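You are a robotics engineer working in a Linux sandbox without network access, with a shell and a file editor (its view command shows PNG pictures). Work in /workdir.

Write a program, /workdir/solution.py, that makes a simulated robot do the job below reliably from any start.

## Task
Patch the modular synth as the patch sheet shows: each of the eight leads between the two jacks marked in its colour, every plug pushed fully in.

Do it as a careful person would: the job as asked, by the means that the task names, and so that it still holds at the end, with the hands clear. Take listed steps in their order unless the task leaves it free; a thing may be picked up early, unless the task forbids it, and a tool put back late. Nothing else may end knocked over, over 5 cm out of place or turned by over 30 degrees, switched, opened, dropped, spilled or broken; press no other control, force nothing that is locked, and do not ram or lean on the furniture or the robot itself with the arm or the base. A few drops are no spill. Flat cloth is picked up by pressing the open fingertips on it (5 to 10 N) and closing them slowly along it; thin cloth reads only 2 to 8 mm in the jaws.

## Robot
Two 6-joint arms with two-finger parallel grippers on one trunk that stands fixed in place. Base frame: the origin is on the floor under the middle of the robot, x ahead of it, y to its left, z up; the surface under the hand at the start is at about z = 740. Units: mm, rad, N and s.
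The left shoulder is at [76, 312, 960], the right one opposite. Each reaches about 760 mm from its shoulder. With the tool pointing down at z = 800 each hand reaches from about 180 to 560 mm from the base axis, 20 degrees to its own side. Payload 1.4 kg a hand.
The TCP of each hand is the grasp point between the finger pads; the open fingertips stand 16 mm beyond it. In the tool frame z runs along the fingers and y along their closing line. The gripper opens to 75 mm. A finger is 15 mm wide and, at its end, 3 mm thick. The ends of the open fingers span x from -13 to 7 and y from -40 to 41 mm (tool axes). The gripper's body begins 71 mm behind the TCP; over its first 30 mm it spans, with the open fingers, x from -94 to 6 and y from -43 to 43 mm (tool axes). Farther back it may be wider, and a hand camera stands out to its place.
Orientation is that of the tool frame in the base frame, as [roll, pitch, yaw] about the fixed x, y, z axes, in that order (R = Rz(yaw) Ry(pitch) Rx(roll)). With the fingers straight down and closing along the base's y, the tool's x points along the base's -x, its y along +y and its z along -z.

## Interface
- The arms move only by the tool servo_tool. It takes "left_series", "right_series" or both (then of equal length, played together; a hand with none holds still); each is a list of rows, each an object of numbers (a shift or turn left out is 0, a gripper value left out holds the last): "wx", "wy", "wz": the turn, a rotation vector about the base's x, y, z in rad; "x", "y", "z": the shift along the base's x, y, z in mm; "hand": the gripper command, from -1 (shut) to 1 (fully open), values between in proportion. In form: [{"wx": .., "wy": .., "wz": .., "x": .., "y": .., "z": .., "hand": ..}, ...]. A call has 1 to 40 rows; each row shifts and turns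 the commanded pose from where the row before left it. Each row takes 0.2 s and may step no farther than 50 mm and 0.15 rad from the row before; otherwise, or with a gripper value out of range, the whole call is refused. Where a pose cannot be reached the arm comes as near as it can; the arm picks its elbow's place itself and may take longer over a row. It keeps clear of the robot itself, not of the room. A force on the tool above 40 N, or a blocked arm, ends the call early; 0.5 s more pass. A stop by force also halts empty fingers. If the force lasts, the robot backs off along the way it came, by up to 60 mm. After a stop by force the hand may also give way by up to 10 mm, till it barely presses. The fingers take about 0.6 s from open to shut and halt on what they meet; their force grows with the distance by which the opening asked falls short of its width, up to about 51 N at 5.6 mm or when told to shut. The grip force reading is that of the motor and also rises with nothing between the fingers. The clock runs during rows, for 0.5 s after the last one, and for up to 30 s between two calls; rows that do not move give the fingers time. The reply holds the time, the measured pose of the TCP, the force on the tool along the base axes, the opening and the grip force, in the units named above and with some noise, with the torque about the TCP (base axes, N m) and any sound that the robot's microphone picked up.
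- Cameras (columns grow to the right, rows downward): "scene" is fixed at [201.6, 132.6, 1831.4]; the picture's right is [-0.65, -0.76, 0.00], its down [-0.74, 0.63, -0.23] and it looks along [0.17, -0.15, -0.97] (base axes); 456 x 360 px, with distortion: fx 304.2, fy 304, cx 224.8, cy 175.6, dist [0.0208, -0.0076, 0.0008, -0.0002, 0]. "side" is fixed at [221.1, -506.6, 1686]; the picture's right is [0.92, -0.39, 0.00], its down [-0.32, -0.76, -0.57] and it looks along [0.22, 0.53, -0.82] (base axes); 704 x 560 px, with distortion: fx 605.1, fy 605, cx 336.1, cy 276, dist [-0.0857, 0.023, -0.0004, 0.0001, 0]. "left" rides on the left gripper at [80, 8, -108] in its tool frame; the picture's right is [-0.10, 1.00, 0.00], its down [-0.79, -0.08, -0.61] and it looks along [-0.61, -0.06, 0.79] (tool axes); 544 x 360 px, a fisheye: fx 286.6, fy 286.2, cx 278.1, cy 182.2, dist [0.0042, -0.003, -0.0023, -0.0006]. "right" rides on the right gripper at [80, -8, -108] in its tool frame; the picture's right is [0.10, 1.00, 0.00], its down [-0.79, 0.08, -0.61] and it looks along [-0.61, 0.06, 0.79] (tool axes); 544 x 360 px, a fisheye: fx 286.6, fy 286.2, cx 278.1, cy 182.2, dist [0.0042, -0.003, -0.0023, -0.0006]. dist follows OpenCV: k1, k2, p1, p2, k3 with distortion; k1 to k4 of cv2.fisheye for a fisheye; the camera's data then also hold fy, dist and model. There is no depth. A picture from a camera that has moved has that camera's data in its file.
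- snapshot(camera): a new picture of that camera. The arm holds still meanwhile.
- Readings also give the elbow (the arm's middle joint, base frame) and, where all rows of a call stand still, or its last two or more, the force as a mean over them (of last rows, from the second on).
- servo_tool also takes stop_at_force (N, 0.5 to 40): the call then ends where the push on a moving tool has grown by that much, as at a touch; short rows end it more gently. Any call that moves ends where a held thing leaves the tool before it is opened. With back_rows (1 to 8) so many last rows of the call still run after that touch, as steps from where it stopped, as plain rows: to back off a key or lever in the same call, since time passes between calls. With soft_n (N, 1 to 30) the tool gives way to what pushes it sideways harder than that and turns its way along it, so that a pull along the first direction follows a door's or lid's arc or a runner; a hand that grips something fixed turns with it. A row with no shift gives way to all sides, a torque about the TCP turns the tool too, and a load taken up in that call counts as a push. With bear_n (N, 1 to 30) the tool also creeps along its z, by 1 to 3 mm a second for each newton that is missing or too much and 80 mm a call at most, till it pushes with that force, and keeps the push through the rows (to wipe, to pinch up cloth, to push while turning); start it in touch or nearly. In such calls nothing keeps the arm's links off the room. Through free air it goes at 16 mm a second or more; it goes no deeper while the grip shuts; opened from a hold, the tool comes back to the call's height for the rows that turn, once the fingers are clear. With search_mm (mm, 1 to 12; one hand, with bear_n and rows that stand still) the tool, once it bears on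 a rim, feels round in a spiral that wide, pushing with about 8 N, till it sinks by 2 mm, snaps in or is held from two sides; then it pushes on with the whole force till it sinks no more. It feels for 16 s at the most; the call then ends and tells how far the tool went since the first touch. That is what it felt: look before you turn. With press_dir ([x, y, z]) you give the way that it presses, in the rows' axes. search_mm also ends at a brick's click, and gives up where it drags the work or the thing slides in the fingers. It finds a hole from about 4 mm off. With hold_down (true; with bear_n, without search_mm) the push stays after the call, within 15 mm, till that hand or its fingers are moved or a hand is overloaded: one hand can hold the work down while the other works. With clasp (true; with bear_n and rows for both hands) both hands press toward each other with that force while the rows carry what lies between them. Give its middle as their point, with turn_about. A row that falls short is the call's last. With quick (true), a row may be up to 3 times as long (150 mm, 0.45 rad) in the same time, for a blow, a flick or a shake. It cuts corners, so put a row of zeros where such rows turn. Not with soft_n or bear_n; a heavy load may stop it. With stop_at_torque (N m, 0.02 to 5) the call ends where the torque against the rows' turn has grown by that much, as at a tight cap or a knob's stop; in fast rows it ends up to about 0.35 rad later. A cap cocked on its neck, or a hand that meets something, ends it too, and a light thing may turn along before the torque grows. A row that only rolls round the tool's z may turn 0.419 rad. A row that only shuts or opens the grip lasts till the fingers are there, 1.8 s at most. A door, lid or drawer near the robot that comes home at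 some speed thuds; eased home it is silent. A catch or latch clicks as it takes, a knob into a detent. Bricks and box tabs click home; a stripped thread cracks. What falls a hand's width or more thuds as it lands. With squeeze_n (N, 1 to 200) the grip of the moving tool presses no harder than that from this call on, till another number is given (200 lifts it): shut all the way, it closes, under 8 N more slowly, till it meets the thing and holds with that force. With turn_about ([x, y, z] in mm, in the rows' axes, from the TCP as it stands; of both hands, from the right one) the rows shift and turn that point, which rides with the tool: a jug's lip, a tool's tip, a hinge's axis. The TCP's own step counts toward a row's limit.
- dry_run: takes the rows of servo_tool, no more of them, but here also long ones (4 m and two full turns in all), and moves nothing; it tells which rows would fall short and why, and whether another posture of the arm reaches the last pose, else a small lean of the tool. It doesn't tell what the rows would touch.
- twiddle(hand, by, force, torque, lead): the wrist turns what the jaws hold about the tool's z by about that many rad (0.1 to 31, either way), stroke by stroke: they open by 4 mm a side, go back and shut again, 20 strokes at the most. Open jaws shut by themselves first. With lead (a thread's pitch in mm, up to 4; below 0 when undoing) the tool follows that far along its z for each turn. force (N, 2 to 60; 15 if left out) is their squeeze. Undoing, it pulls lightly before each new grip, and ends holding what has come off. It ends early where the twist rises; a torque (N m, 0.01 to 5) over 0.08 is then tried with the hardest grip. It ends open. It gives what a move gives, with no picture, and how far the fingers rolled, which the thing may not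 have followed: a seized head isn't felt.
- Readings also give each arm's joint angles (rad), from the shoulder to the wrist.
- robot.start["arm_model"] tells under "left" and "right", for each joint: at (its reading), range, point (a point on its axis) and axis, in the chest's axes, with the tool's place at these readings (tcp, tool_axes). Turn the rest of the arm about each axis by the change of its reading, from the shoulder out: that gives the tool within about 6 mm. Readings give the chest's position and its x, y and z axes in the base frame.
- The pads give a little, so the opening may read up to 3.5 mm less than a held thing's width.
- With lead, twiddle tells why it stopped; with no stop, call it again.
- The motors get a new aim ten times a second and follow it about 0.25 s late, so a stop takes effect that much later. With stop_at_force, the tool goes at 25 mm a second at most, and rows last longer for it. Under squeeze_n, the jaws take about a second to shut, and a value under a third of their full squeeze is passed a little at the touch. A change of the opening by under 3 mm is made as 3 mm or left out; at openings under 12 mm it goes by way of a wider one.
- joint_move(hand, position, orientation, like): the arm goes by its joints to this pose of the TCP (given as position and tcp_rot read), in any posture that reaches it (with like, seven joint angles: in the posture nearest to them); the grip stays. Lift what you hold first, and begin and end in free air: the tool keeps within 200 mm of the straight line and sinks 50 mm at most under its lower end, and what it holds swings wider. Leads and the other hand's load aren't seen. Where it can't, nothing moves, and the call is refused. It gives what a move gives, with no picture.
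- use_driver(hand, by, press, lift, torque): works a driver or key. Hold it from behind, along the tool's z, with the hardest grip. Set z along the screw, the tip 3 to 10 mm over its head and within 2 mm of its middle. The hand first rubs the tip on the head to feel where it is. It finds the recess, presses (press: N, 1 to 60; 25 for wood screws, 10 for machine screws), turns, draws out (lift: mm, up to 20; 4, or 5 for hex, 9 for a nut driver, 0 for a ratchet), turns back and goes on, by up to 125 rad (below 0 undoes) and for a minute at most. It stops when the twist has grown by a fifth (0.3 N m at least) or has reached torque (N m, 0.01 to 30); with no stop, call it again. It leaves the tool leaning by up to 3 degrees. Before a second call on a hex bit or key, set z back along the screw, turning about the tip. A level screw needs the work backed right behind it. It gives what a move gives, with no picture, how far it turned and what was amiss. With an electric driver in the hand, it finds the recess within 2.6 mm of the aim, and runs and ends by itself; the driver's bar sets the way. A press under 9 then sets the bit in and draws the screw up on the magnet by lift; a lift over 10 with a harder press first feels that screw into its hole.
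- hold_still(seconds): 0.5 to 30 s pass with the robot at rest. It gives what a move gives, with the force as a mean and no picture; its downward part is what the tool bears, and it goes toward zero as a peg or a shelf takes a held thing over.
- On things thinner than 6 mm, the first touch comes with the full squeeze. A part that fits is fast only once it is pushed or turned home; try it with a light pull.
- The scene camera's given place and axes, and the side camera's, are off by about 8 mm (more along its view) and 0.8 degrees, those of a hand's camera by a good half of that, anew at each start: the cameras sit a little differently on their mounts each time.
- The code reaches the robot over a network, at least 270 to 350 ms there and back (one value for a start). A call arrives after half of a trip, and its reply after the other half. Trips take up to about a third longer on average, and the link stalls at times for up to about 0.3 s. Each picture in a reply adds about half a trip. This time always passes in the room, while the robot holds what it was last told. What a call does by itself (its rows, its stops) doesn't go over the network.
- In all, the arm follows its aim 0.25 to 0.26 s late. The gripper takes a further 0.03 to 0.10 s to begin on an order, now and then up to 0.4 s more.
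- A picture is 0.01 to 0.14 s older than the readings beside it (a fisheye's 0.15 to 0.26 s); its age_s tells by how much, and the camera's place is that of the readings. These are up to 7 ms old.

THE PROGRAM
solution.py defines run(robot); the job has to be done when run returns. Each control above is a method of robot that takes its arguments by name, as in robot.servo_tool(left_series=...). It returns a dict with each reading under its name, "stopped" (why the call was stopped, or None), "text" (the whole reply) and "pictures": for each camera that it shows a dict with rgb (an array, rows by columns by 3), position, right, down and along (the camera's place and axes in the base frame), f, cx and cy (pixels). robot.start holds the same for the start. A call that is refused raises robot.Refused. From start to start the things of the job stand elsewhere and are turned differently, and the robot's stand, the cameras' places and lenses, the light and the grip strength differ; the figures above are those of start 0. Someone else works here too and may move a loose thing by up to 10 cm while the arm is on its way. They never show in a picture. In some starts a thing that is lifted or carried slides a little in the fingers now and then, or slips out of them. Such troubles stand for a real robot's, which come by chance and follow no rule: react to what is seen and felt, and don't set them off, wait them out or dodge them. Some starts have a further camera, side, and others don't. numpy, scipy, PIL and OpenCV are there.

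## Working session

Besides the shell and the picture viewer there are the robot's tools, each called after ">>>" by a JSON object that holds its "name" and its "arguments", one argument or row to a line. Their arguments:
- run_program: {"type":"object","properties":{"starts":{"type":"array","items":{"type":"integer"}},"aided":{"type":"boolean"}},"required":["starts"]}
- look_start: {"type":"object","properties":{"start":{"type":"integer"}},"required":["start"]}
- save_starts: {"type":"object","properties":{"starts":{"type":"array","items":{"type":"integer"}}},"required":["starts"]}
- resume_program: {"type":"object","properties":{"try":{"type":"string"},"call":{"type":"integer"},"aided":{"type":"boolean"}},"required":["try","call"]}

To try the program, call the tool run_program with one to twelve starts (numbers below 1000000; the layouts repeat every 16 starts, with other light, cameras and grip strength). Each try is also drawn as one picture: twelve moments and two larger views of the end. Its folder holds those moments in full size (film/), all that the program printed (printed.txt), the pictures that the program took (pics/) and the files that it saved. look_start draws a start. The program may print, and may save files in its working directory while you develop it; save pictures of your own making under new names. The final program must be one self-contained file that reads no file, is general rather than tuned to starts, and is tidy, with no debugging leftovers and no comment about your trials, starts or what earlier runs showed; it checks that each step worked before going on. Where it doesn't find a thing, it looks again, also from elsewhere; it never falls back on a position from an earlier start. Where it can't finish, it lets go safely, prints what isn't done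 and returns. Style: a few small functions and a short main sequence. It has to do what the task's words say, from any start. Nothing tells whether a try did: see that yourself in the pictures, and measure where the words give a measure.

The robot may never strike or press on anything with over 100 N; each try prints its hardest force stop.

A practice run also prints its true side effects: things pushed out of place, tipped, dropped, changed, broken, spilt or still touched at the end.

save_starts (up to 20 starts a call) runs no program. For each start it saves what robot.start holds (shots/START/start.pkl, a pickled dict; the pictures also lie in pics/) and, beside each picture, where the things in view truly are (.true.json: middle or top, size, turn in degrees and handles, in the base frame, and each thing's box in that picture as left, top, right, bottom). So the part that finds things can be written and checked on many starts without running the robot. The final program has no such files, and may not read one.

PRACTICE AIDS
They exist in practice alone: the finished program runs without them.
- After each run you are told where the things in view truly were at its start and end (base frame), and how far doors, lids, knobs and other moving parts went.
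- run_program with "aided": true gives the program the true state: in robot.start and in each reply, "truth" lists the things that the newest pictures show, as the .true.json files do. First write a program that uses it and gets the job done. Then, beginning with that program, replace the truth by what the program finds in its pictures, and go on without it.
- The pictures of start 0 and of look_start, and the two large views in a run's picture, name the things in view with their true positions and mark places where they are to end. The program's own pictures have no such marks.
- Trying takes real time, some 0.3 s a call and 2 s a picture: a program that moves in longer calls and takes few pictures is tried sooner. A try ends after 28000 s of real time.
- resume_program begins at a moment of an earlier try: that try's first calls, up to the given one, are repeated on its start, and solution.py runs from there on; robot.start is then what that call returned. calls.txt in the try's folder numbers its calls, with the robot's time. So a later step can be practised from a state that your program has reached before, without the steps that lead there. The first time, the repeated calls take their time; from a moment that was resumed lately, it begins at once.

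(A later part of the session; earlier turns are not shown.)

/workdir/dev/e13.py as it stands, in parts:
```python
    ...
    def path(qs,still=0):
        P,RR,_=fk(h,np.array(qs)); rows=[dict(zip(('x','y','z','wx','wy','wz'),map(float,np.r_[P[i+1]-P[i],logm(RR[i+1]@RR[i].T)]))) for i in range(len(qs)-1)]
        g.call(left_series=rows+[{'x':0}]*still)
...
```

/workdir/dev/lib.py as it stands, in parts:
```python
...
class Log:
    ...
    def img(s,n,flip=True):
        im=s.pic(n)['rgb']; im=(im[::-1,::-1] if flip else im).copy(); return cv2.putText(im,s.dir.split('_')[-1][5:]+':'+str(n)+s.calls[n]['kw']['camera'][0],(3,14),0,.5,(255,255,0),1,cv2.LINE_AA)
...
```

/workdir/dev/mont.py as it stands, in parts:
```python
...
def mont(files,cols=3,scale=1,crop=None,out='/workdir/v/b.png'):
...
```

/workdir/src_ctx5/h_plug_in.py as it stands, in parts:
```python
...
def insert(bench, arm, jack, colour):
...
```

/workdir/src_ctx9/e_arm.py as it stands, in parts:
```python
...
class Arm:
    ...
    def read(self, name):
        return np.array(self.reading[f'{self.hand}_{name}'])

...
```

```bash
cd /workdir; cat src/e_arm.py; cat dev/n.sh dev/seg.sh; cat dev/lib.py
```

```text
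# ---------------------------------------------------------------- moving an arm

STIFFNESS = np.array([280, 280, 350, 11.5, 11.5, 11.5]) * 1000.0
SLIT = 6.0  # an opening that hides little from the camera and cannot pinch a cord


class Setback(Exception):
    """A step didn't work and has to be tried anew."""


def tried(step, *args):
    """Runs a step and tells whether it went through."""
    try:
        step(*args)
    except Setback as setback:
        say('SETBACK', step.__name__, [a for a in args if isinstance(a, str)], setback)
        print(f'Setback: {setback}.')  # FINAL
        return False
    return True


def as_rows(steps):
    return [dict(zip(('x', 'y', 'z', 'wx', 'wy', 'wz'), map(float, step))) for step in steps]


def finger_points(opening):
    """Points on the fingers: ten at each height, five of them on each finger, from the ends up to the heels."""
    z = np.array([16, 10, 4, -3, -11, -20, -29, -37, -43, -47, -50.0])
    back = np.interp(-z, [-16, 0, 20, 29, 37, 44, 50], [-4.5, -20, -40, -50, -61, -76, -95])
    thick = np.interp(-z, [-16, 0, 20, 40, 50], [3, 6, 12, 21, 25])
    return np.array([(x, s * (opening / 2 + y), zi) for zi, b, t in zip(z, back, thick) for s in (1, -1)
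                     for x, y in ((7, 0), (7, t), (b / 2, 0.85 * t), (b, 0), (b, 0.7 * t))])


def hand_points(opening):
    """Points on the fingers, the gripper's body, its motor and the camera."""
    body = grid(np.linspace(8, -95, 7), np.linspace(-45, 45, 5), [-66, -88])
    motor, camera = grid([-16, -55, -95], [-28, 28], [-110, -141]), grid([62, 98], [-26, 26], [-92, -128])
    return np.r_[finger_points(opening), np.c_[body, motor, camera].T]


def carried(p, R, X):
    """Where points given in tool axes are, for each tool pose."""
    return p[..., None, :] + X @ np.swapaxes(R, -1, -2)


class Arm:
    """An arm and its camera. Its poses are the readings, corrected by what the camera last saw of the panel."""

    def __init__(self, robot, hand):
        self.robot, self.hand, self.reading = robot, hand, robot.start
        self.offset, self.usual_offset, self.sights = np.zeros(6), np.zeros(6), []
        self.mount, self.white = nominal_mount(hand), np.zeros(2)
        self.parked = inverse(hand, np.array([260, 460 * SIDE[hand], 977]), DOWN)[0]
        self.command, self.force = None, np.zeros(3)
        self.snapped = self.popped = False
        self.tip = self.axis = self.doubt = self.width = None

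    def read(self, name):
        return np.array(self.reading[f'{self.hand}_{name}'])

    def joints(self):
        R = Rotation.from_euler('xyz', self.read('tcp_rot')).as_matrix()
        return inverse(self.hand, self.read('position'), R)[0] + self.offset

    def pose(self):
        return forward(self.hand, self.joints())[:2]

    def radial(self, point):
        return np.arctan2(point[..., 1] - 300 * SIDE[self.hand], point[..., 0] - 60)

    def slant(self):
        return np.arctan2(self.axis[0], self.axis[2])

    def tip_place(self):
        p, R = self.pose()
        return p + R @ self.tip

    def holds_plug(self):
        return 7 < self.read('opening') < 10

    def outline(self, q):
        """Balls that fill the hand and the forearm: middles and radii."""
        p, R, links = forward(self.hand, q)
        hand = carried(p, R, hand_points(10)[::6])
        forearm = np.linspace(links[..., 1, :], links[..., 2, :], 4, axis=-2)
        return np.concatenate([hand, forearm, links[..., 3:, :]], -2), np.repeat([12, 50], [hand.shape[-2], 5])

    def steps(self, path):
        p, R, _ = forward(self.hand, path)
        return np.c_[np.diff(p, axis=0), rotvec(R[1:] @ R[:-1].transpose(0, 2, 1))]

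    def send(self, rows):
        try:
            self.reading = self.robot.servo_tool(**{self.hand + '_series': rows})
        except self.robot.Refused:
            raise Setback('a move was refused')
        self.snapped |= 'snap' in str(self.reading.get('heard'))
        self.popped |= 'pop' in str(self.reading.get('heard'))
        if self.reading['stopped']:
            self.command = None
            raise Setback('a move was stopped')

    def follow(self, goals, step=35.0, opening=None, still=0):
        """Moves through these joint angles."""
        self.offset = self.offset + (self.usual_offset - self.offset) * min(1, norm(goals[-1] - self.joints()) ** 2)
        path = [self.joints()]
        for goal in goals:
            steps = self.steps(np.linspace(path[-1], goal, 21) - self.offset)
            count = np.ceil(20 * max(norm(steps[:, :3]).max() / step, norm(steps[:, 3:]).max() / 0.13, 0.01))
            path += list(np.linspace(path[-1], goal, int(count) + 1)[1:])
        self.command, self.force = None, np.zeros(3)
        rows = as_rows(self.steps(np.array(path + [path[-1]] * still) - self.offset))
        if opening is not None:
            rows[0]['hand'] = opening / 37.5 - 1
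        for i in range(0, len(rows), 40):
            self.send(rows[i:i + 40])

    def solve(self, p, R):
        q, margin = inverse(self.hand, p, R)
        if margin < 0:
            raise Setback('a pose is out of reach')
        return q

    def move(self, p, R, **options):
        self.follow([self.solve(p, R)], **options)

    def shift(self, by, **options):
        """Moves by this much, or by as large a part of it as is within reach."""
        p, R = self.pose()
        q, margin = inverse(self.hand, p + np.outer([1, 0.75, 0.5, 0.25, 0], by), R)
        self.follow([q[np.argmax(margin > 0)]], **options)

    def grip(self, opening):
        self.width = 0 if opening == 0 else None
        self.send([{'hand': opening / 37.5 - 1}])
        if opening == 0:
            self.width = self.read('opening')

    def nudge(self, shift, push=(0, 0, 0), spin=0.0):
        """Shifts the command, and leads the soft joints so that the held tip pushes that much more."""
        J = jacobian(self.hand, self.joints(), self.tip_place())
        if self.command is None:
            self.command = self.joints() - self.offset
        goal = self.command + np.linalg.solve(J, np.r_[shift, 0, 0, spin]) + J[:3].T @ push / STIFFNESS
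        steps = self.steps(np.linspace(self.command, goal, 3))
        self.command, self.force = goal, self.force + push
        self.send(as_rows(steps) + [{'x': 0}])

    def relax(self):
        """Takes back what the nudges have led the joints by."""
        for rows in (5, 2, 1):
            if self.command is not None:
                last, self.command = self.command, self.joints() - self.offset
                self.send(as_rows(self.steps(np.linspace(last, self.command, rows + 1))))
        self.command, self.force = None, np.zeros(3)

    def eye(self, picture, opening):
        """A view in tool axes."""
        view = View(picture, *self.mount)
        view.clear, view.white = gripper_mask(view, opening), self.white
        return view

    def picture(self):
        """A new view, placed by the arm's pose."""
        view = self.eye(self.robot.snapshot(camera=self.hand)['pictures'][self.hand], float(self.read('opening')))
        p, R = self.pose()
        view.t, view.R, view.joints = p + R @ view.t, R @ view.R, self.joints() - self.offset
        return view

    def tool_of(self, view):
        R = view.R @ self.mount[1].T
        return view.t - R @ self.mount[0], R

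    def trust(self, view):
        p, R = self.tool_of(view)
        self.offset = inverse(self.hand, p, R)[0] - view.joints
        if view.met > 120 and self.command is None and all(norm(view.joints - s[0]) > 0.15 for s in self.sights):
            self.sights.append((view.joints, p, R))


# ---------------------------------------------------------------- the bench and the room it leaves

TRUNK_FRONT = 110.0


def box_distance(X, low, high):
    beyond = np.maximum(np.subtract(low, X), X - high)
    return norm(np.maximum(beyond, 0)) + np.minimum(beyond.max(-1), 0)


class Bench:
    """What is known of the synth, the sheet and the leads."""

    def __init__(self, robot):
        self.arms = {hand: Arm(robot, hand) for hand in SIDE}
        self.synth = self.sheet = self.span = self.edge = None
        self.patch, self.seen = {}, {}
        self.plugged, self.seated = set(), set()

    def place(self, X):
        return self.synth[0] + np.asarray(X) @ self.synth[1].T

    def local(self, X):
        return (X - self.synth[0]) @ self.synth[1]

    def jack(self, jack):
        return self.place(jack_place(jack))

    def open_jacks(self, colour):
        return [jack for jack in self.patch[colour] if jack not in self.plugged]

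    def filled_jacks(self, colour):
        return [jack for jack in self.patch[colour] if jack in self.plugged]

    def inset(self, X):
        """How far points lie behind the table's front edge."""
        return X[..., 0] - np.interp(X[..., 1], *self.edge)

    def before_synth(self, y, distance):
        """The point on the table that lies so far before the synth's front wall, at that y of the synth's."""
        return self.place([-65 - distance, y, TABLE - PANEL])

    def off_wall(self, X):
        """The level step from the synth's walls out to a point."""
        Y = self.local(X)
        return self.synth[1][:, :2] @ (Y[:2] - np.clip(Y[:2], [-65, -176], [65, 176]))

    def room(self, X):
        """Distance to the synth with its knobs and plugs, and to the sheet."""
        Y = self.local(X)
        room = np.minimum(box_distance(Y, [-66, -176, -99], [66, 176, 1]),
                          box_distance(Y, [26, -160, 0], [43, 160, 17]))
        near = room < 90
        for jack in self.plugged:
            foot = jack_place(jack)
            room[near] = np.minimum(room[near], box_distance(Y[near], foot, foot + 28 * UP) - 5)
        if self.sheet:
            Y = (X - self.sheet[0]) @ self.sheet[1]
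            room = np.minimum(room, box_distance(Y, [-195, -220, -200], [125, 220, 10]))
        return room

    def clearance(self, arm, p, R, opening, touch=0.0):
        """For tool poses: joint angles, room to the joints' limits, and the hand's distance from everything.

        The fingers may touch the table, and their ends may come nearer to the synth than the rest by touch."""
        q, margin = inverse(arm.hand, p, R)
        points = hand_points(opening)
        X, links = carried(p, R, points), forward(arm.hand, q)[2][..., 1:, :]
        gaps = [self.room(X) + touch * (points[:, 2] > -12), X[..., points[:, 2] < -60, 2] - TABLE,
                X[..., 0] - TRUNK_FRONT, np.minimum(self.room(links), links[..., 2] - TABLE) - 45]
        return q, margin, np.concatenate(gaps, -1).min(-1)

    def look(self, arm, shift=7.0):
        """A view from the arm; where it shows enough of the panel, that corrects the arm's pose."""
        view = arm.picture()
        if shift and register(view, self.synth, shift, 0.02):
            arm.trust(view)
        return view


def raised(arm, q, height):
    """Joint angles that bring the hand's lowest point up to a height, drawing back where the reach ends."""
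    p, R, _ = forward(arm.hand, q)
    rise = max(0, height - carried(p, R, hand_points(20))[:, 2].min())
    back, part = grid(np.arange(0, 150, 10), [1, 0.75, 0.5, 0.25, 0])
    qs, margin = inverse(arm.hand, p + np.outer(part * rise, UP) - np.outer(back, heading(arm.radial(p))), R)
    return qs[np.argmin(back + 2 * rise * (1 - part) + 1e4 * (margin < 0.03))] if margin.max() >= 0.03 else q


def park(arm):
    if norm(arm.joints() - arm.parked) > 0.25:
        arm.follow([raised(arm, arm.joints(), 930), arm.parked])


def travel(bench, arm, goal, **options):
    """Goes up, across and down to the goal, the other arm out of the way."""
    park(bench.arms[OTHER[arm.hand]])
    arm.follow([raised(arm, arm.joints(), 910), raised(arm, goal, 910), goal], **options)


def around(point, x, y, z=0):
    return point + np.stack(grid([-x, 0, x], [-y, 0, y], np.unique([-z, z])), 1)


def viewpoint(bench, arm, targets, offset, beside=None):
    """Joint angles that put the camera at about that offset from the targets, with them and the panel in sight."""
    eye, middle = arm.eye(arm.robot.start['pictures'][arm.hand], SLIT), targets.mean(0)
    free = np.minimum(cv2.distanceTransform(eye.clear.astype(np.uint8), cv2.DIST_L2, 3) / 30, 1)
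    marks = bench.place(np.stack(grid([-55, -28, 20], np.arange(-150, 151, 30), [0]), 1))

    def poses(x):
        R = leaning(arm.radial(middle) + x[..., 3], 0.45 + x[..., 4])
        return middle + offset + norm(offset) * x[..., :3] - R @ arm.mount[0], R

    def score(x):
        p, R = poses(x)
        q, margin, gap = bench.clearance(arm, p, R, 10)
        if beside is not None:
            balls, radii = arm.outline(q)
            gap = np.minimum(gap, (norm(balls[:, :, None] - beside[0]) - radii[:, None] - beside[1]).min((1, 2)))
        seen, panel = (sample(free, eye.project((X - p[:, None]) @ R)) for X in (targets, marks))
        return (6 * seen.mean(1) + 2 * np.minimum((panel > 0.2).mean(1), 0.7) - 8 * norm(x[:, :3]) ** 2
                - 0.2 * x[:, 3] ** 2 - 30 * np.maximum(0.12 - margin, 0)
                - 0.2 * np.maximum(40 - gap, 0) - 0.05 * np.maximum(830 - p[:, 2], 0))

    return arm.solve(*poses(maximise(score, [0.15, 0.15, 0.15, 0.5, 0.4], 8, 200)[0]))
#!/bin/bash
# n.sh run start : compact notes
sed -E 's/array\(//g; s/np\.float64\(([^)]*)\)/\1/g; s/np\.int64\(([^)]*)\)/\1/g; s/\.0([],) ])/\1/g; s/([0-9])\.([], ])/\1\2/g; s/ +/ /g; s/\[ /[/g; s/ \]/]/g; s/\]\)/]/g; s/ ,/,/g' /workdir/runs/$(printf %03d $1)_start$2/notes.txt
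#!/bin/bash
# seg.sh run start from to [grep]
/workdir/dev/n.sh $1 $2 | awk -v a=$3 -v b=$4 '{n=substr($1,2)+0; if(n>=a&&n<=b) print}' | sed -E 's/^\[([0-9]+) [0-9]+s\]/\1/; s/(\.[0-9])[0-9]/\1/g' | grep -E "${5:-.}" | cut -c1-170
import glob,pickle,sys
for f in sorted(glob.glob('/workdir/src/[a-y]_*.py')): exec(compile(open(f).read(),f,'exec'))
np.set_printoptions(precision=2,suppress=True,linewidth=200)
from mont import mont,snaps,rundir
def start(s): return pickle.load(open(f'/workdir/shots/{s}/start.pkl','rb'))
def given(p):
    u,_,v=np.linalg.svd(np.array([p['right'],p['down'],p['along']],float).T); return np.array(p['position'],float),u@v
def rpose(st,h): return np.array(st[h+'_position']),Rotation.from_euler('xyz',st[h+'_tcp_rot']).as_matrix()
def draw(im,uv,s,col=(255,0,0),r=1):
    for u in np.asarray(uv).reshape(-1,2):
        if np.abs(u).max()<5000: cv2.circle(im,tuple(((u+.5)*s*16-8).astype(int)),int(r*16),col,-1,cv2.LINE_AA,4)
    return im
def big(rgb,s): return cv2.resize(np.clip(rgb,0,255).astype(np.uint8),None,fx=s,fy=s,interpolation=cv2.INTER_CUBIC)
class Log:
    def __init__(s,r):
        s.dir=rundir(r); s.calls={}; s.looks={}; s.recs=[]
        with open(s.dir+'/log.pk','rb') as f:
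            while True:
                try: k,n,kw=pickle.load(f)
                except Exception: break
                if k=='start': s.start=kw['r']
                elif k=='call': s.calls[n]=kw
                elif k=='look': s.looks[n]=kw
                else: s.recs.append((k,n,kw))
        s.snaps=[n for n,c in s.calls.items() if c['name']=='snapshot']
    def pic(s,n):
        c=s.calls[n]; p=c['r']['pictures'][c['kw']['camera']]; return dict(p,rgb=cv2.imdecode(p['rgb'],1))
    def view(s,n):
        l=s.looks[n]; a=l['state']['arms'][l['hand']]; v=View(s.pic(n),*a['mount']); v.clear=gripper_mask(v,l['opening']); v.white=a['white']; v.t,v.R,v.met=l['t'],l['R'],l['met']; v.synth=l['state']['synth']; v.mount=a['mount']; return v
    def img(s,n,flip=True):
        im=s.pic(n)['rgb']; im=(im[::-1,::-1] if flip else im).copy(); return cv2.putText(im,s.dir.split('_')[-1][5:]+':'+str(n)+s.calls[n]['kw']['camera'][0],(3,14),0,.5,(255,255,0),1,cv2.LINE_AA)
    def truth(s,n,c): return [(t['centre'],t.get('tilt')) for t in s.calls[n]['r'].get('truth') or [] if t['name'].startswith(c) and 'plug' in t['name']]
def runs(r): return [f"{r}:{d.split('start')[-1]}" for d in sorted(glob.glob(f'/workdir/runs/{r:03d}_start*'),key=lambda d:int(d.split('start')[-1]))]
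say=lambda *a:None; FIRST={c:1 for c in COLOURS}
```

```bash
cd /workdir; dev/seg.sh 29 30 0 3000 "SETBACK|take|DONE|relocate|found|wall|check|lay|opening|survey" | cut -c1-200 | head -120
```

```text
33 survey {'green': ([500, 210], 0.6), 'red': ([574, 207], 0.6), 'pink': ([332, -34], 0.2), 'blue': ([671, 211], 0.3), 'yellow': ([385, -219], 0.5), 'purple': ([506, -323
36 found red [([559, 206, 744], -80, 0, 0.7), ([599, 206, 744], -76, 0, 0.6)] []
36 take red left (1, 2) [128 159]
47 opening 8.6 tip [17.3 0 29.1] slant 54.5 cost 1.0 way [0 -0 -1] short 4.0 16 twist 0.0
99 DONE red (1, 2) True
104 found red [([449, -64, 754], -103, 30, 0.7)] []
104 take red left (0, 1) [-32 -87]
116 opening 8.6 tip [18.1 0 27.2] slant 59.7 cost 3.8 way [0.7 0.1 -0.6] short 3.1 28 twist -1.0
204 DONE red (0, 1) True
207 found yellow [([371, -213, 744], 80, 0, 0.7), ([411, -220, 744], 80, 0, 0.7)] []
207 take yellow right (1, 4) [-136 -163]
219 opening 8.6 tip [17.0 0 29.2] slant 54.2 cost 1.0 way [0 0 -1] short 3.5 16 twist 0.4
275 DONE yellow (1, 4) True
287 found yellow [([437, 37, 755], 114, 26, 0.6)] []
287 take yellow right (0, 2) [-23 69]
298 opening 8.2 tip [21.3 0 21.8] slant 59.5 cost 3.6 way [0.8 0.0 -0.5] short -3.2 28 twist -0.2
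352 DONE yellow (0, 2) True
354 found orange [([666, -345, 744], 100, 0, 0.8), ([690, -328, 744], 104, 0, 0.8)] []
354 relocate orange right
366 opening 8.6 tip [23.5 0 -1.7] slant 133.1 cost 8.6 way [0 0 -1] short -0.4 44.4 twist 53.3
367 lay [406.5 -226.0 744.5] 102.0 0 2.4
381 found orange [([405, -215, 744], 87, 0, 0.8), ([529, -421, 744], -26, 0, 0.6)] []
381 take orange right (1, 5) [-105 -144]
394 opening 8.6 tip [17.4 0 27.2] slant 57.7 cost 1.0 way [0 0 -1] short 2.5 16 twist -0.1
440 DONE orange (1, 5) True
449 found orange [([464, -89, 799], 172, -20, 0.6)] []
449 relocate orange right
460 opening 0 tip [21.9 0 -1.5] slant 112.0 cost 0.8 way [-0.3 0.0 -0.9] short -4.9 22 twist -3.2
460 SETBACK next_step ['orange'] the plug was missed
472 found orange [([469, -115, 773], -133, 28, 0.7)] []
472 take orange right (0, 0) [-22 -59]
484 opening 0 tip [11.5 0 32.0] slant 54.6 cost 9.3 way [0.4 0.0 -0.8] short 8.6 37 twist -36.0
484 SETBACK next_step ['orange'] the plug was missed
489 check synth 217 [1.4 0.5 2.0]
493 found orange [([480, -115, 763], -123, 51, 0.6)] []
493 wall 11.5 right 5.0 [0.3 0.0 -0.9] 5.6 -4.5
495 wall at 29.7 49.6 [0.1 -0.6 0.9]
497 wall at 11.9 21.9 [-4 -2.1 0.1]
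499 wall at 9.2 10.6 [-6.5 -1.7 1.5]
503 SETBACK next_step ['orange'] a move was stopped
510 found orange [([477, -103, 761], -126, 55, 0.6)] []
510 take orange left (0, 0) [-13 -48]
522 opening 0 tip [20.7 0 19.3] slant 60.8 cost 6.5 way [0.8 0.2 -0.4] short -4.3 16 twist -3.9
522 SETBACK next_step ['orange'] the plug was missed
528 check synth 216 [17.5 4.5 0.9]
537 found orange [([499, -105, 762], -127, 54, 0.7)] []
537 wall 12.6 right 5.0 [0.3 0.1 -0.9] 5.6 -3.3
540 wall at 29.2 52.7 [-0.2 0 1.3]
542 wall at 11.3 20.7 [-4.4 -1.4 0.7]
544 wall at 8.1 11.8 [-4.2 -0.4 2.1]
549 wall opening 0 0.0
561 found orange [([496, -102, 762], -129, 56, 0.7)] []
561 take orange left (0, 0) [-15 -44]
571 opening 8.6 tip [20.8 0 26.7] slant 60.3 cost 4.3 way [0.8 0.1 -0.4] short 1.5 28 twist -1.2
660 SETBACK next_step ['orange'] the panel is not to be seen
661 lay [388.2 -20.8 744.5] 108.1 25.7 14.7
678 found orange [([407, -17, 751], 146, 18, 0.7)] []
678 take orange right (0, 0) [-76 64]
690 opening 8.2 tip [13.2 0 26.4] slant 54.3 cost 4.7 way [0 0 -1] short 4.1 34 twist -35.3
705 SETBACK next_step ['orange'] the plug cannot be brought to the jack as it is held
706 lay [454.5 -174.0 744.5] -58.0 -0 8.3
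718 check synth 219 [0.2 1.3 2.2]
721 found green [([522, 217, 744], -85, 0, 0.7), ([488, 204, 744], -85, 0, 0.7)] []
721 take green left (1, 6) [100 283]
732 opening 8.6 tip [17.1 0 29.3] slant 54.1 cost 1.0 way [0 -0 -1] short 1.9 16 twist 1.1
795 DONE green (1, 6) True
803 found green [([450, -64, 756], 170, 37, 0.7)] []
803 take green right (0, 3) [-48 35]
815 SETBACK next_step ['green'] a move was stopped
827 found green [([461, -37, 757], 142, 43, 0.7)] []
827 take green right (0, 3) [-30 58]
839 opening 0 tip [23.5 0 21.8] slant 60.5 cost 2.7 way [0.8 0.2 -0.5] short -3.9 28 twist -0.0
839 SETBACK next_step ['green'] the plug was missed
844 check synth 218 [-0.1 0.2 1.5]
850 found green [([485, -34, 765], 103, 38, 0.7)] []
850 take green right (0, 3) [-6 53]
860 opening 8.2 tip [17.6 0 28.5] slant 52.4 cost 3.9 way [0.9 0.1 -0.1] short 1.2 28 twist -1.2
927 DONE green (0, 3) True
930 found blue [([656, 206, 744], -77, 0, 0.7), ([696, 215, 744], -76, 0, 0.6)] []
930 take blue left (1, 8) [226 291]
941 opening 8.6 tip [17.4 0 28.0] slant 56.7 cost 4.3 way [0.1 0.0 -0.9] short 4.5 16 twist 0.3
989 DONE blue (1, 8) True
994 found blue [([478, -236, 744], -107, 0, 0.8)] []
994 take blue right (0, 5) [-70 -83]
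1006 opening 8.6 tip [13.8 0 27.1] slant 53.7 cost 4.9 way [0 -0 -1] short 4.3 34 twist 35.9
1058 DONE blue (0, 5) True
1060 found purple [([492, -324, 744], 92, 0, 0.9), ([533, -323, 744], 95, 0, 0.8)] []
1060 take purple right (1, 9) [-82 -143]
1072 opening 8.6 tip [16.7 0 29.1] slant 53.8 cost 1.0 way [0 0 -1] short 2.5 16 twist -0.3
1124 DONE purple (1, 9) True
1128 found purple [([500, -193, 774], -151, 35, 0.7)] []
1128 take purple right (0, 7) [-38 -19]
1139 opening 8.6 tip [24.3 0 21.2] slant 60.6 cost 2.4 way [0.5 0.2 -0.8] short -4.8 28 twist 1.1
1195 DONE purple (0, 7) True
1197 found black [([580, -363, 744], 100, 0, 0.7), ([624, -362, 744], 96, 0, 0.7)] []
1197 take black right (0, 8) [34 -244]
1209 opening 8.6 tip [14.2 0 26.9] slant 54.7 cost 5.4 way [0 0 -1] short 4.1 34 twist -35.1
1263 DONE black (0, 8) True
1271 found black [([483, -185, 756], 164, 38, 0.6)] []
1271 take black right (1, 10) [-51 -35]
1282 opening 8.6 tip [24.4 0 20.8] slant 60.5 cost 2.1 way [0.6 0.2 -0.7] short -5.3 28 twist 1.3
1338 DONE black (1, 10) True
1340 found pink [] []
1352 found pink [] []
1370 survey {'pink': ([335, -51], 0.3)} [345 340 340 345]
1372 found pink [] []
1372 SETBACK next_step ['pink'] the lead was not found
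1384 found pink [] []
1386 found pink [] []
1404 survey {'pink': ([335, -49], 0.3)} [345 340 340 345]
1406 found pink [] []
1406 SETBACK next_step ['pink'] the lead was not found
1408 check synth 205 [-0.7 0.1 0.4]
1410 found pink [] []
1422 found pink [] []
1440 survey {'pink': ([334, -55], 0.3)} [345 340 340 345]
1442 found pink [] []
1442 SETBACK next_step ['pink'] the lead was not found
1454 found pink [] []
1456 found pink [] []
```

```bash
cd /workdir; cat dev/mont.py | head -40; python - <<'E'
import sys; sys.path.insert(0,'dev')
from lib import *
L=Log('29:30')
print([n for n in L.snaps if n<36 or 1338<n<1375])
ims=[L.img(n) for n in [n for n in L.snaps if 1338<n<1375][:9]]
mont(ims,3)
E
ls runs/029_start30 runs/029_start30/film
```

```text
import sys,glob,os
from PIL import Image, ImageDraw
def mont(files,cols=3,scale=1,crop=None,out='/workdir/v/b.png'):
    ims=[]
    for f in files:
        im=Image.open(f).convert('RGB') if isinstance(f,str) else Image.fromarray(f)
        if crop: im=im.crop(crop)
        im=im.resize((int(im.width*scale),int(im.height*scale)),Image.LANCZOS)
        if isinstance(f,str): ImageDraw.Draw(im).text((3,3),os.path.basename(f)[:-4],fill=(255,0,0))
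        ims.append(im)
    w=max(i.width for i in ims); h=max(i.height for i in ims); cols=min(cols,len(ims))
    W=Image.new('RGB',(w*cols,h*((len(ims)+cols-1)//cols)))
    for i,im in enumerate(ims): W.paste(im,((i%cols)*w,(i//cols)*h))
    W.save(out)
def rundir(r):
    r=str(r).split(':'); return sorted(glob.glob(f'/workdir/runs/{int(r[0]):03d}_start'+(r[1] if len(r)>1 else '*')))[-1]
import pickle
def snaps(r):
    L=pickle.load(open(rundir(r)+'/log.pkl','rb'))
    out={}
    for n,name,kw,rep in L:
        if name=='snap': out[n]=dict(rep['pictures'][kw['c']],cam=kw['c'],tag=kw['tag'],state=kw['state'],truth=rep.get('truth'))
    return out
if __name__=='__main__':
    import cv2
    S=snaps(sys.argv[1]); ns=[int(n) for n in sys.argv[2].split(',')] if sys.argv[2]!='all' else list(S)
    crop=tuple(map(int,sys.argv[5].split(','))) if len(sys.argv)>5 else None
    fs=[cv2.putText(S[n]['rgb'].copy(),str(n),((crop[0] if crop else 0)+3,(crop[1] if crop else 0)+12),0,.4,(255,0,0)) for n in ns]
    mont(fs,int(sys.argv[3]) if len(sys.argv)>3 else 3,float(sys.argv[4]) if len(sys.argv)>4 else 1,crop)
[2, 3, 5, 8, 9, 11, 13, 15, 18, 20, 22, 24, 27, 29, 31, 33, 1340, 1343, 1346, 1349, 1352, 1355, 1357, 1359, 1361, 1364, 1366, 1368, 1370, 1372]
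runs/029_start30:
calls.txt
film
film.png
log.pk
notes.txt
pics
printed.txt
solution.py

runs/029_start30/film:
00_0s.png
01_109s.png
02_226s.png
03_540s.png
04_921s.png
05_1414s.png
06_1936s.png
07_2648s.png
08_3262s.png
09_4015s.png
10_4691s.png
11_5686s.png
```

View /workdir/v/b.png

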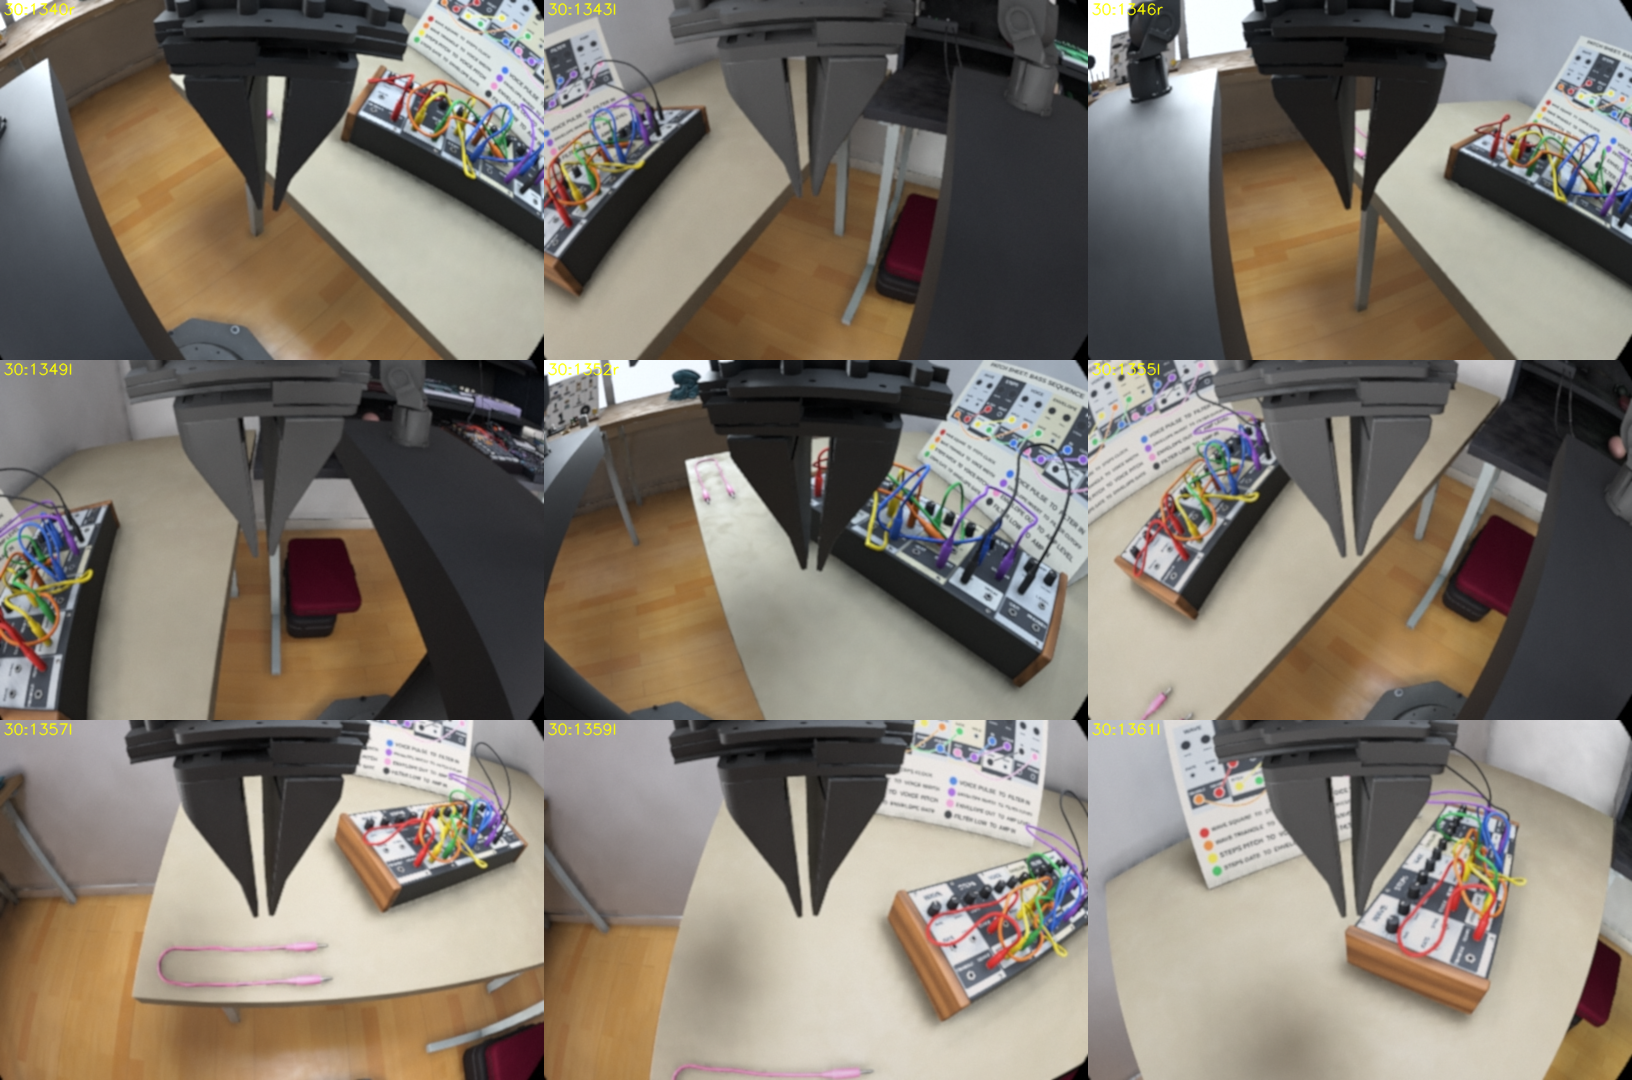

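```bash
cd /workdir; cat src/d_plugs.py; cat src/b_view.py
```

```text
# ---------------------------------------------------------------- plugs in pictures

PIN = 14.0
MIDDLE = 24.0
UNKNOWN = 0.3
SYNTH_SHARES = {'black': [(-182, 182)], 'orange': [(-180, -166), (166, 180)]}
Plug = namedtuple('Plug', 'middle axis score')


def covered(view, X):
    """Marks the pixels of a solid that these points fill."""
    mask = np.zeros_like(view.clear)
    uv = view.project(X).astype(int)
    uv = uv[(uv >= 0).all(1) & (uv < mask.shape[::-1]).all(1)]
    mask[uv[:, 1], uv[:, 0]] = 1
    return cv2.morphologyEx(mask, cv2.MORPH_CLOSE, np.ones((13, 13)))


def colour_strength(view, colour):
    """How much each pixel looks like that colour, from 0 to 1."""
    rgb = cv2.GaussianBlur(view.rgb, (0, 0), 0.6)
    if colour != 'black':
        return np.clip(1.4 * likeness_to(colour, chroma(rgb) - view.white) - 0.25, 0, 1)
    light = rgb.mean(2)
    around = cv2.morphologyEx(light, cv2.MORPH_CLOSE, np.ones((27, 27)))
    return np.clip((0.85 - light / (around + 1)) / 0.45, 0, 1) * (norm(chroma(rgb) - view.white) < 0.25)


def colour_map(bench, view, colour):
    """How much each pixel looks like a loose part of that lead; zero where the background could not tell."""
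    like = colour_strength(view, colour)
    broad = cv2.dilate(cv2.erode(np.float32(like > 0.3), np.ones((27, 27))), np.ones((61, 61)))
    known = view.clear * (1 - broad)
    alike = [((-67, a, -51), (67, b, 3)) for a, b in SYNTH_SHARES.get(colour, [])]
    alike += [(jack_place(j) - [6, 6, 0], jack_place(j) + [6, 6, 30]) for j in bench.filled_jacks(colour)]
    for low, high in alike:
        known *= 1 - covered(view, bench.place(np.stack(grid(*np.linspace(low, high, 60).T), 1)))
    return ((like - UNKNOWN) * known).astype(np.float32)


def plug_pattern():
    """Points around a plug's outline: length from the tip, offset to the side, weight, shift with the view."""
    parts = [([16, 20, 24, 28, 32], [-3.6, 3.6], 0.8, 0), ([15.2], [-3, 0, 3], 0.3, 1), ([39, 44, 50], [0], 0.3, 0),
             ([16, 20, 24, 28, 32], [-6.5, 6.5], -0.6, 0), ([12.6], [-3.2, 3.2], -0.3, 1),
             ([4, 9], [0], -0.2, 1), ([40, 45], [-5.2, 5.2], -0.3, -1)]
    return np.array([(s, t, w / len(ss) / len(ts), k) for ss, ts, w, k in parts for s in ss for t in ts]).T / [
        [1], [1], [1.4], [1]]


PATTERN = plug_pattern()


def plug_score(sights, middle, axis):
    """How well plugs with these middles and axes (toward the tip) fit the (view, colour map) pairs; at most 1."""
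    length, aside, weight, shift = PATTERN
    total = 0
    for view, image in sights:
        ray = unit(middle - view.t)
        across = np.cross(axis, ray)
        bulge = 4 * np.abs((axis * ray).sum(-1)) / np.maximum(norm(across), 0.3)
        ahead = MIDDLE - length + shift * bulge[..., None]
        X = middle[..., None, :] + ahead[..., None] * axis[..., None, :] + aside[:, None] * unit(across)[..., None, :]
        total = total + sample(image, view.project(X)) @ weight
    return total / len(sights)


def refine_plug(sights, middle, axis, shift=2.0, lean=0.15):
    """The best fit near a guess. One view leaves the plug's distance and its lean toward the camera as they are."""
    ray = unit(middle - sights[0][0].t)
    along = np.outer(ray, ray)
    free, swing = (np.eye(3), np.eye(3)) if len(sights) > 1 else (np.eye(3) - along, along)

    def plugs(x):
        return middle + x[..., :3] @ free, turn(x[..., 3:] @ swing) @ axis

    def score(x):
        middles, axes = plugs(x)
        sunk = TABLE + 1 - middles[:, 2] - np.minimum(MIDDLE * axes[:, 2], -10 * axes[:, 2] - 3)
        doubt = 0.02 * np.maximum(sunk, 0) if len(sights) > 1 else 0.015 * (1 - axes @ axis) / lean ** 2
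        return plug_score(sights, middles, axes) - doubt

    best, value = maximise(score, [shift] * 3 + [lean] * 3, 8, 150)
    return Plug(*plugs(best), value)


def laid_flat(plug, view):
    """The plug that lies flat on the table and looks the same in this view."""
    ends = view.at_height(view.project(plug.middle + np.outer([0, 10], plug.axis)), TABLE + 4.5)
    return Plug(ends[0], unit(ends[1] - ends[0]), plug.score)


def find_plugs(sights, allowed):
    """The plugs that these sights show, the best first. With one sight they are taken to lie on the table."""
    view, image = sights[0]
    heights, slopes = ([4.5], [0]) if len(sights) == 1 else (np.arange(3, 78, 4), [0, 22, 45, 68, 88])
    rows, columns = np.nonzero(cv2.blur(image, (3, 3)) > 0.2)
    middles = np.concatenate([view.at_height(np.c_[columns, rows], TABLE + z) for z in heights])
    middles = middles[allowed(middles)]
    if len(middles) == 0:
        return []
    thick = sum(sample(cv2.GaussianBlur(m, (0, 0), 2.5) - cv2.GaussianBlur(m, (0, 0), 9), v.project(middles))
                for v, m in sights)
    middles = middles[np.argsort(-thick)[:8000]]
    middles = middles[np.sort(np.unique(middles // 2.5, axis=0, return_index=True)[1])[:800]]
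    axes = np.concatenate([np.cos(s) * heading(np.linspace(0, 2 * np.pi, int(1 + 24 * np.cos(s)), False))
                           - np.sin(s) * UP for s in np.radians(slopes)])
    scores = np.stack([plug_score(sights, middles, axis + 0 * middles) for axis in axes], 1)
    fits, plugs = [], []
    for _ in range(6):
        i, j = np.unravel_index(scores.argmax(), scores.shape)
        fits.append(refine_plug(sights, middles[i], axes[j]))
        scores[norm(middles - fits[-1].middle) < 8] = scores[i] = -1
    for fit in sorted(fits, key=lambda plug: -plug.score):
        pixels = [view.project(plug.middle + np.outer(np.arange(-22, 15, 4), plug.axis)) for plug in plugs]
        apart = 7 * view.focal[0] / norm(fit.middle - view.t)
        if fit.score > 0.5 and all(norm(line - view.project(fit.middle)).min() > apart for line in pixels):
            flat = len(sights) == 1 or (fit.middle[2] < TABLE + 8 and abs(fit.axis[2]) < 0.17)
            plugs.append(laid_flat(fit, view) if flat else fit)
    return plugs[:2]


def held_tips(views, mount, tip, axis):
    """The likely tips of a held plug in tool axes, with their contrast, from the outline that these views share."""
    camera = View(views[0].picture, *mount)
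    image = np.log(np.max([view.rgb.min(2) for view in views], axis=0) + 20)
    outline = [(13.3, y, -1, 0) for y in (-3.6, -3, -2.4, 2.4, 3, 3.6)] + [(0, 0, -1, 0)] * 2
    outline += [(s, k * 1.7, 0, k) for s in (3, 6, 9, 12) for k in (-1, 1)] + [(14.3, k * 4.4, 0, k) for k in (-1, 1)]
    X, outward = np.moveaxis(np.reshape(outline, (-1, 2, 2)) @ [-axis, [0, 1, 0]], 1, 0)
    along, aside = grid(np.arange(-9, 16, 0.1), np.arange(-1.5, 1.5, 0.1))
    tips = tip * [1, 0, 1] + np.outer(along, axis) + np.outer(aside, [0, 1, 0])
    contrast = sum(k * sample(image, camera.project(tips[:, None] + X + k * d * outward))
                   for k in (1, -1) for d in (0.3, 0.7)).mean(1) / 2
    least = max(0.12, contrast.max() - 0.13)
    while contrast.max() > least:
        best = contrast.argmax()
        yield tips[best], contrast[best]
        contrast[np.abs(along - along[best]) < 2.5] = 0


def held_plug(views, poses, tip, axis, ray, doubt):
    """The tip and axis of a held plug in tool axes, and how clearly these views from the side show its pin.

    The tip lies on the ray, and the axis is off by about doubt. Each view but the first has a tool pose, and is
    compared with those before it."""
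    depth, swing = grid(np.arange(-10, 10, 0.25), np.radians(np.arange(-27, 28, 1.5)))
    tips, axes = tip + np.outer(depth, ray), about(1, swing) @ axis
    length, aside = grid([1, 3, 5, 7, 9, 11], [-2.7, -1, 1, 2.7])
    images = [view.rgb / view.rgb.mean() for view in views]
    total = -0.01 * ((swing / doubt) ** 2 + (depth / min(40 * doubt, 5)) ** 2)
    for i, (view, (p, R)) in enumerate(zip(views[1:], poses), 1):
        window = np.ix_(*[np.clip(np.arange(-60, 60) + int(c), 0, size - 1)
                          for c, size in zip(view.project(p + R @ tip)[::-1], view.grey.shape)])
        change = np.min([np.abs(images[i] - np.median(images[i][window] / (earlier[window] + 1e-3)) * earlier).mean(2)
                         for earlier in images[:i]], axis=0)
        change = np.minimum(change / 0.25, 1) - 0.4
        for finger in np.swapaxes(finger_points(9)[:70].reshape(-1, 2, 5, 3), 0, 1):
            hull = cv2.convexHull(view.project(carried(p, R, finger.reshape(-1, 3))).round().astype(np.int32))
            cv2.polylines(cv2.fillConvexPoly(change, hull, 0), [hull], True, 0, 2)
        ends, ways = p + tips @ R.T, axes @ R.T
        across = unit(np.cross(ways, ends - view.t))
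        X = ends[:, None] - length[:, None] * ways[:, None] + aside[:, None] * across[:, None]
        total = total + sample(change, view.project(X)) @ np.sign(2 - np.abs(aside)) / 12 / len(poses)
    best = total.argmax()
    return tips[best], axes[best], total[best]

# ---------------------------------------------------------------- pictures

def sample(image, uv):
    """Bilinear values at pixel positions of any shape; zero outside the image."""
    flat = np.asarray(uv, np.float32).reshape(-1, 2)
    padded = np.zeros((-(-len(flat) // 512) * 512, 2), np.float32)
    padded[:len(flat)] = flat
    values = cv2.remap(image, padded.reshape(-1, 512, 2), None, cv2.INTER_LINEAR)
    return values.reshape((-1,) + image.shape[2:])[:len(flat)].reshape(uv.shape[:-1] + image.shape[2:])


class View:
    """A fisheye picture with the camera's place t and axes R."""

    def __init__(self, picture, t, R):
        self.picture, self.rgb = picture, picture['rgb'].astype(np.float32)
        self.focal = np.array([picture['f'], picture['fy']])
        self.centre = np.array([picture['cx'], picture['cy']])
        self.dist = np.r_[picture['dist'][::-1], 1.0]
        self.grey = np.log(self.rgb.mean(2) + 20)
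        self.clear = np.ones(self.grey.shape, np.float32)
        self.t, self.R, self.met = t, R, 0

    def pixel(self, X):
        r = np.hypot(X[..., 0], X[..., 1]) + 1e-9
        angle = np.arctan2(r, X[..., 2])
        return self.centre + self.focal * X[..., :2] * (angle * np.polyval(self.dist, angle ** 2) / r)[..., None]

    def project(self, X):
        return self.pixel((X - self.t) @ self.R)

    def ray(self, uv):
        xy = (np.asarray(uv, float) - self.centre) / self.focal
        r = norm(xy) + 1e-9
        angle = r
        for _ in range(6):
            angle = r / np.polyval(self.dist, angle ** 2)
        return np.concatenate([xy * (np.sin(angle) / r)[..., None], np.cos(angle)[..., None]], -1) @ self.R.T

    def at_height(self, uv, z):
        ray = self.ray(uv)
        return self.t + ray * ((z - self.t[2]) / ray[..., 2])[..., None]


def fit_regions(view, X, tone, pivot, shift, lean):
    """Camera pose in which the points X best show their light (1) or dark (-1) tone."""
    image = np.dstack([cv2.GaussianBlur(view.grey, (0, 0), 1.2), view.clear])
    spread = np.array([lean] * 3 + [shift] * 3)

    def poses(x):
        D = turn(x[..., :3])
        return pivot + D @ (view.t - pivot) + x[..., 3:], D @ view.R

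    def score(x):
        t, R = poses(x)
        values = sample(image, view.pixel((X - t[:, None]) @ R))
        return correlation(values[..., 0], tone, values[..., 1] > 0.99) - 0.004 * ((x / spread) ** 2).sum(1)

    best, value = maximise(score, spread)
    view.t, view.R = poses(best)
    return value


def correlation(values, tone, seen):
    count = np.maximum(seen.sum(-1, keepdims=True), 1)
    a = (values - (values * seen).sum(-1, keepdims=True) / count) * seen
    b = (tone - (tone * seen).sum(-1, keepdims=True) / count) * seen
    return (a * b).sum(-1) / np.sqrt((a * a).sum(-1) * (b * b).sum(-1) + 1e-6) * np.minimum(count[..., 0] / 90, 1)


def fit_edges(view, X, along, lighter, shift, lean, reaches):
    """Refines the camera pose on known edges; tells which edge points are met, and which are in sight."""
    smooth = cv2.GaussianBlur(view.rgb.mean(2), (0, 0), 0.7)
    slope = np.dstack([cv2.Sobel(smooth, -1, 1, 0), cv2.Sobel(smooth, -1, 0, 1)]) / 8
    t0, R0 = view.t, view.R
    prior = np.diag([1 / lean ** 2] * 3 + [1 / shift ** 2] * 3)
    for reach in reaches:
        uv = view.project(X)
        normal = unit((view.project(X + along) - uv)[:, ::-1] * [1, -1])
        normal *= np.sign(((view.project(X + lighter) - uv) * normal).sum(1))[:, None]
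        steps = np.arange(-reach - 1, reach + 1.1, 0.5)
        rise = (sample(slope, uv[:, None] + steps[:, None] * normal[:, None]) * normal[:, None]).sum(2)
        peak = rise[:, 1:-1].argmax(1) + 1
        a, b, c = (rise[np.arange(len(X)), peak + k] for k in (-1, 0, 1))
        goal = uv + normal * (steps[peak] + 0.25 * (a - c) / np.minimum(a - 2 * b + c, -1e-6))[:, None]
        seen = sample(view.clear, uv) > 0.99
        found = seen & (b > 0.04 * (sample(smooth, goal) + 20)) & (b >= a) & (b >= c)
        for _ in range(4):
            Y = (X - view.t) @ view.R
            uv = view.pixel(Y)
            miss = ((goal - uv) * normal).sum(1)
            D = np.stack([((view.pixel(Y + 0.01 * e) - uv) * normal).sum(1) * 100 for e in np.eye(3)], 1)
            J = np.c_[np.cross(D, Y), -D @ view.R.T]
            weight = 4 * found / (1 + (4 * miss / reach) ** 2) ** 2
            step = np.linalg.solve(J.T @ (J * weight[:, None]) + prior,
                                   J.T @ (weight * miss) + prior @ np.r_[rotvec(view.R.T @ R0), t0 - view.t])
            view.t, view.R = view.t + step[3:], view.R @ turn(step[:3])
    return found & (np.abs(miss) < 0.8), seen
```

```bash
cd /workdir; cat dev/t66.py | head -30; python - <<'E'
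import sys; sys.path.insert(0,'dev')
from lib import *
exec(open('dev/t66.py').read().split("if __name__")[0].split('\n#MAIN')[0]) if False else None
E
grep -n "def likeness_to" -A16 src/c_panel.py; grep -n "def chroma" -A6 src/*.py
```

```text
from lib import *
import re,subprocess,time

class R_: start=None
def bench_at(L,n):
    st=L.looks[max(m for m in L.looks if m<=n)]['state']; R_.start=L.start; b=Bench(R_)
    b.synth,b.sheet,b.plugged,b.patch,b.seen=st['synth'],st['sheet'],set(st['plugged']),st['patch'],dict(st['seen']); b.seated=set(b.plugged)
    b.edge=st.get('edge'); b.span=st.get('span')
    if b.edge is None:
        ns=[n for n in L.looks if n<60 and L.looks[n]['caller']=='look_at'][:8]; b0=Bench(R_); b0.synth=L.looks[ns[0]]['state']['synth']
        b.edge=np.array([(b0.synth[0][1]+a,front_edge(b0,L.view(n),b0.synth[0][1]+a)) for n,a in zip([ns[5],ns[4],ns[0],ns[1]],(-300,-110,110,300))]).T
        b.span=st['table'][0][1],st['table'][1][1]
    return b
def show(g,p):
    if not g: return '-'
    a=p.axis@g.R; return f'c{g.cost:.1f} sl{np.degrees(np.arctan2(a[0],a[2])):.0f} tw{np.degrees(np.arcsin(a[1])):.0f}'
if __name__=='__main__':
  for r in ['24:4','24:7','24:10']:
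    L=Log(r); txt=subprocess.run(['dev/n.sh',*r.split(':')],capture_output=True,text=True,cwd='/workdir').stdout.splitlines()
    for i,l in enumerate(txt):
        m=re.match(r'\[(\d+) \d+s\] found (\w+) \[\(\[(\S+), (\S+), (\S+)\], (\S+), (\S+), ',l)
        if not m or m[2]=='black': continue
        n=int(m[1]); b=bench_at(L,n); c=m[2]
        if not b.filled_jacks(c): continue
        az,sl=np.radians([float(m[6]),float(m[7])]); p=Plug(np.array([float(m[k]) for k in (3,4,5)]),np.cos(sl)*heading(az)-np.sin(sl)*UP,1)
        t=time.time(); o={a.hand[0]:show(plugging_grasp(b,a,p),p) for a in reachable_jacks(b,c)}
        print(r,n,c,(b.local(p.middle)-jack_place(b.filled_jacks(c)[0])*[0,1,0]+[65,0,0])[:2].round(),m[6],m[7],o,txt[i+1].split('] ')[1][:8],round(time.time()-t,2))
145:def likeness_to(colour, tint):
146-    """0 for no trace of the colour, 1 for its full strength."""
147-    aim = np.array(CHROMA[colour])
148-    along = tint @ unit(aim)
149-    across = np.abs(tint @ unit([aim[1], -aim[0]]))
150-    return along / norm(aim) * np.clip(2 - across / (0.07 + 0.16 * np.abs(along)), 0, 1)
151-
152-
153-def read_sheet(view, frame):
154-    """The two jacks of each colour, as (row, column); None unless every mark is plain to see."""
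155-    place, axes = frame
156-    jacks = [(row, column) for row in (0, 1) for column in range(12)]
157-    ring = heading(np.arange(12) * np.pi / 6)
158-    dots = SHEET_SCALE * np.array([jack_place(j) * [1, 1, 0] for j in jacks])[:, None]
159-    inner, middle, outer = (view.project(place + (dots + r * ring) @ axes.T) for r in (2.0, 3.8, 7.6))
160-    if sample(view.clear, outer).min() < 0.5:
161-        return None
src/c_panel.py:140:def chroma(rgb):
src/c_panel.py-141-    r, g, b = np.moveaxis(np.log(rgb + 12), -1, 0)
src/c_panel.py-142-    return np.stack([r - g, (r + g) / 2 - b], -1)
src/c_panel.py-143-
src/c_panel.py-144-
src/c_panel.py-145-def likeness_to(colour, tint):
src/c_panel.py-146-    """0 for no trace of the colour, 1 for its full strength."""
```

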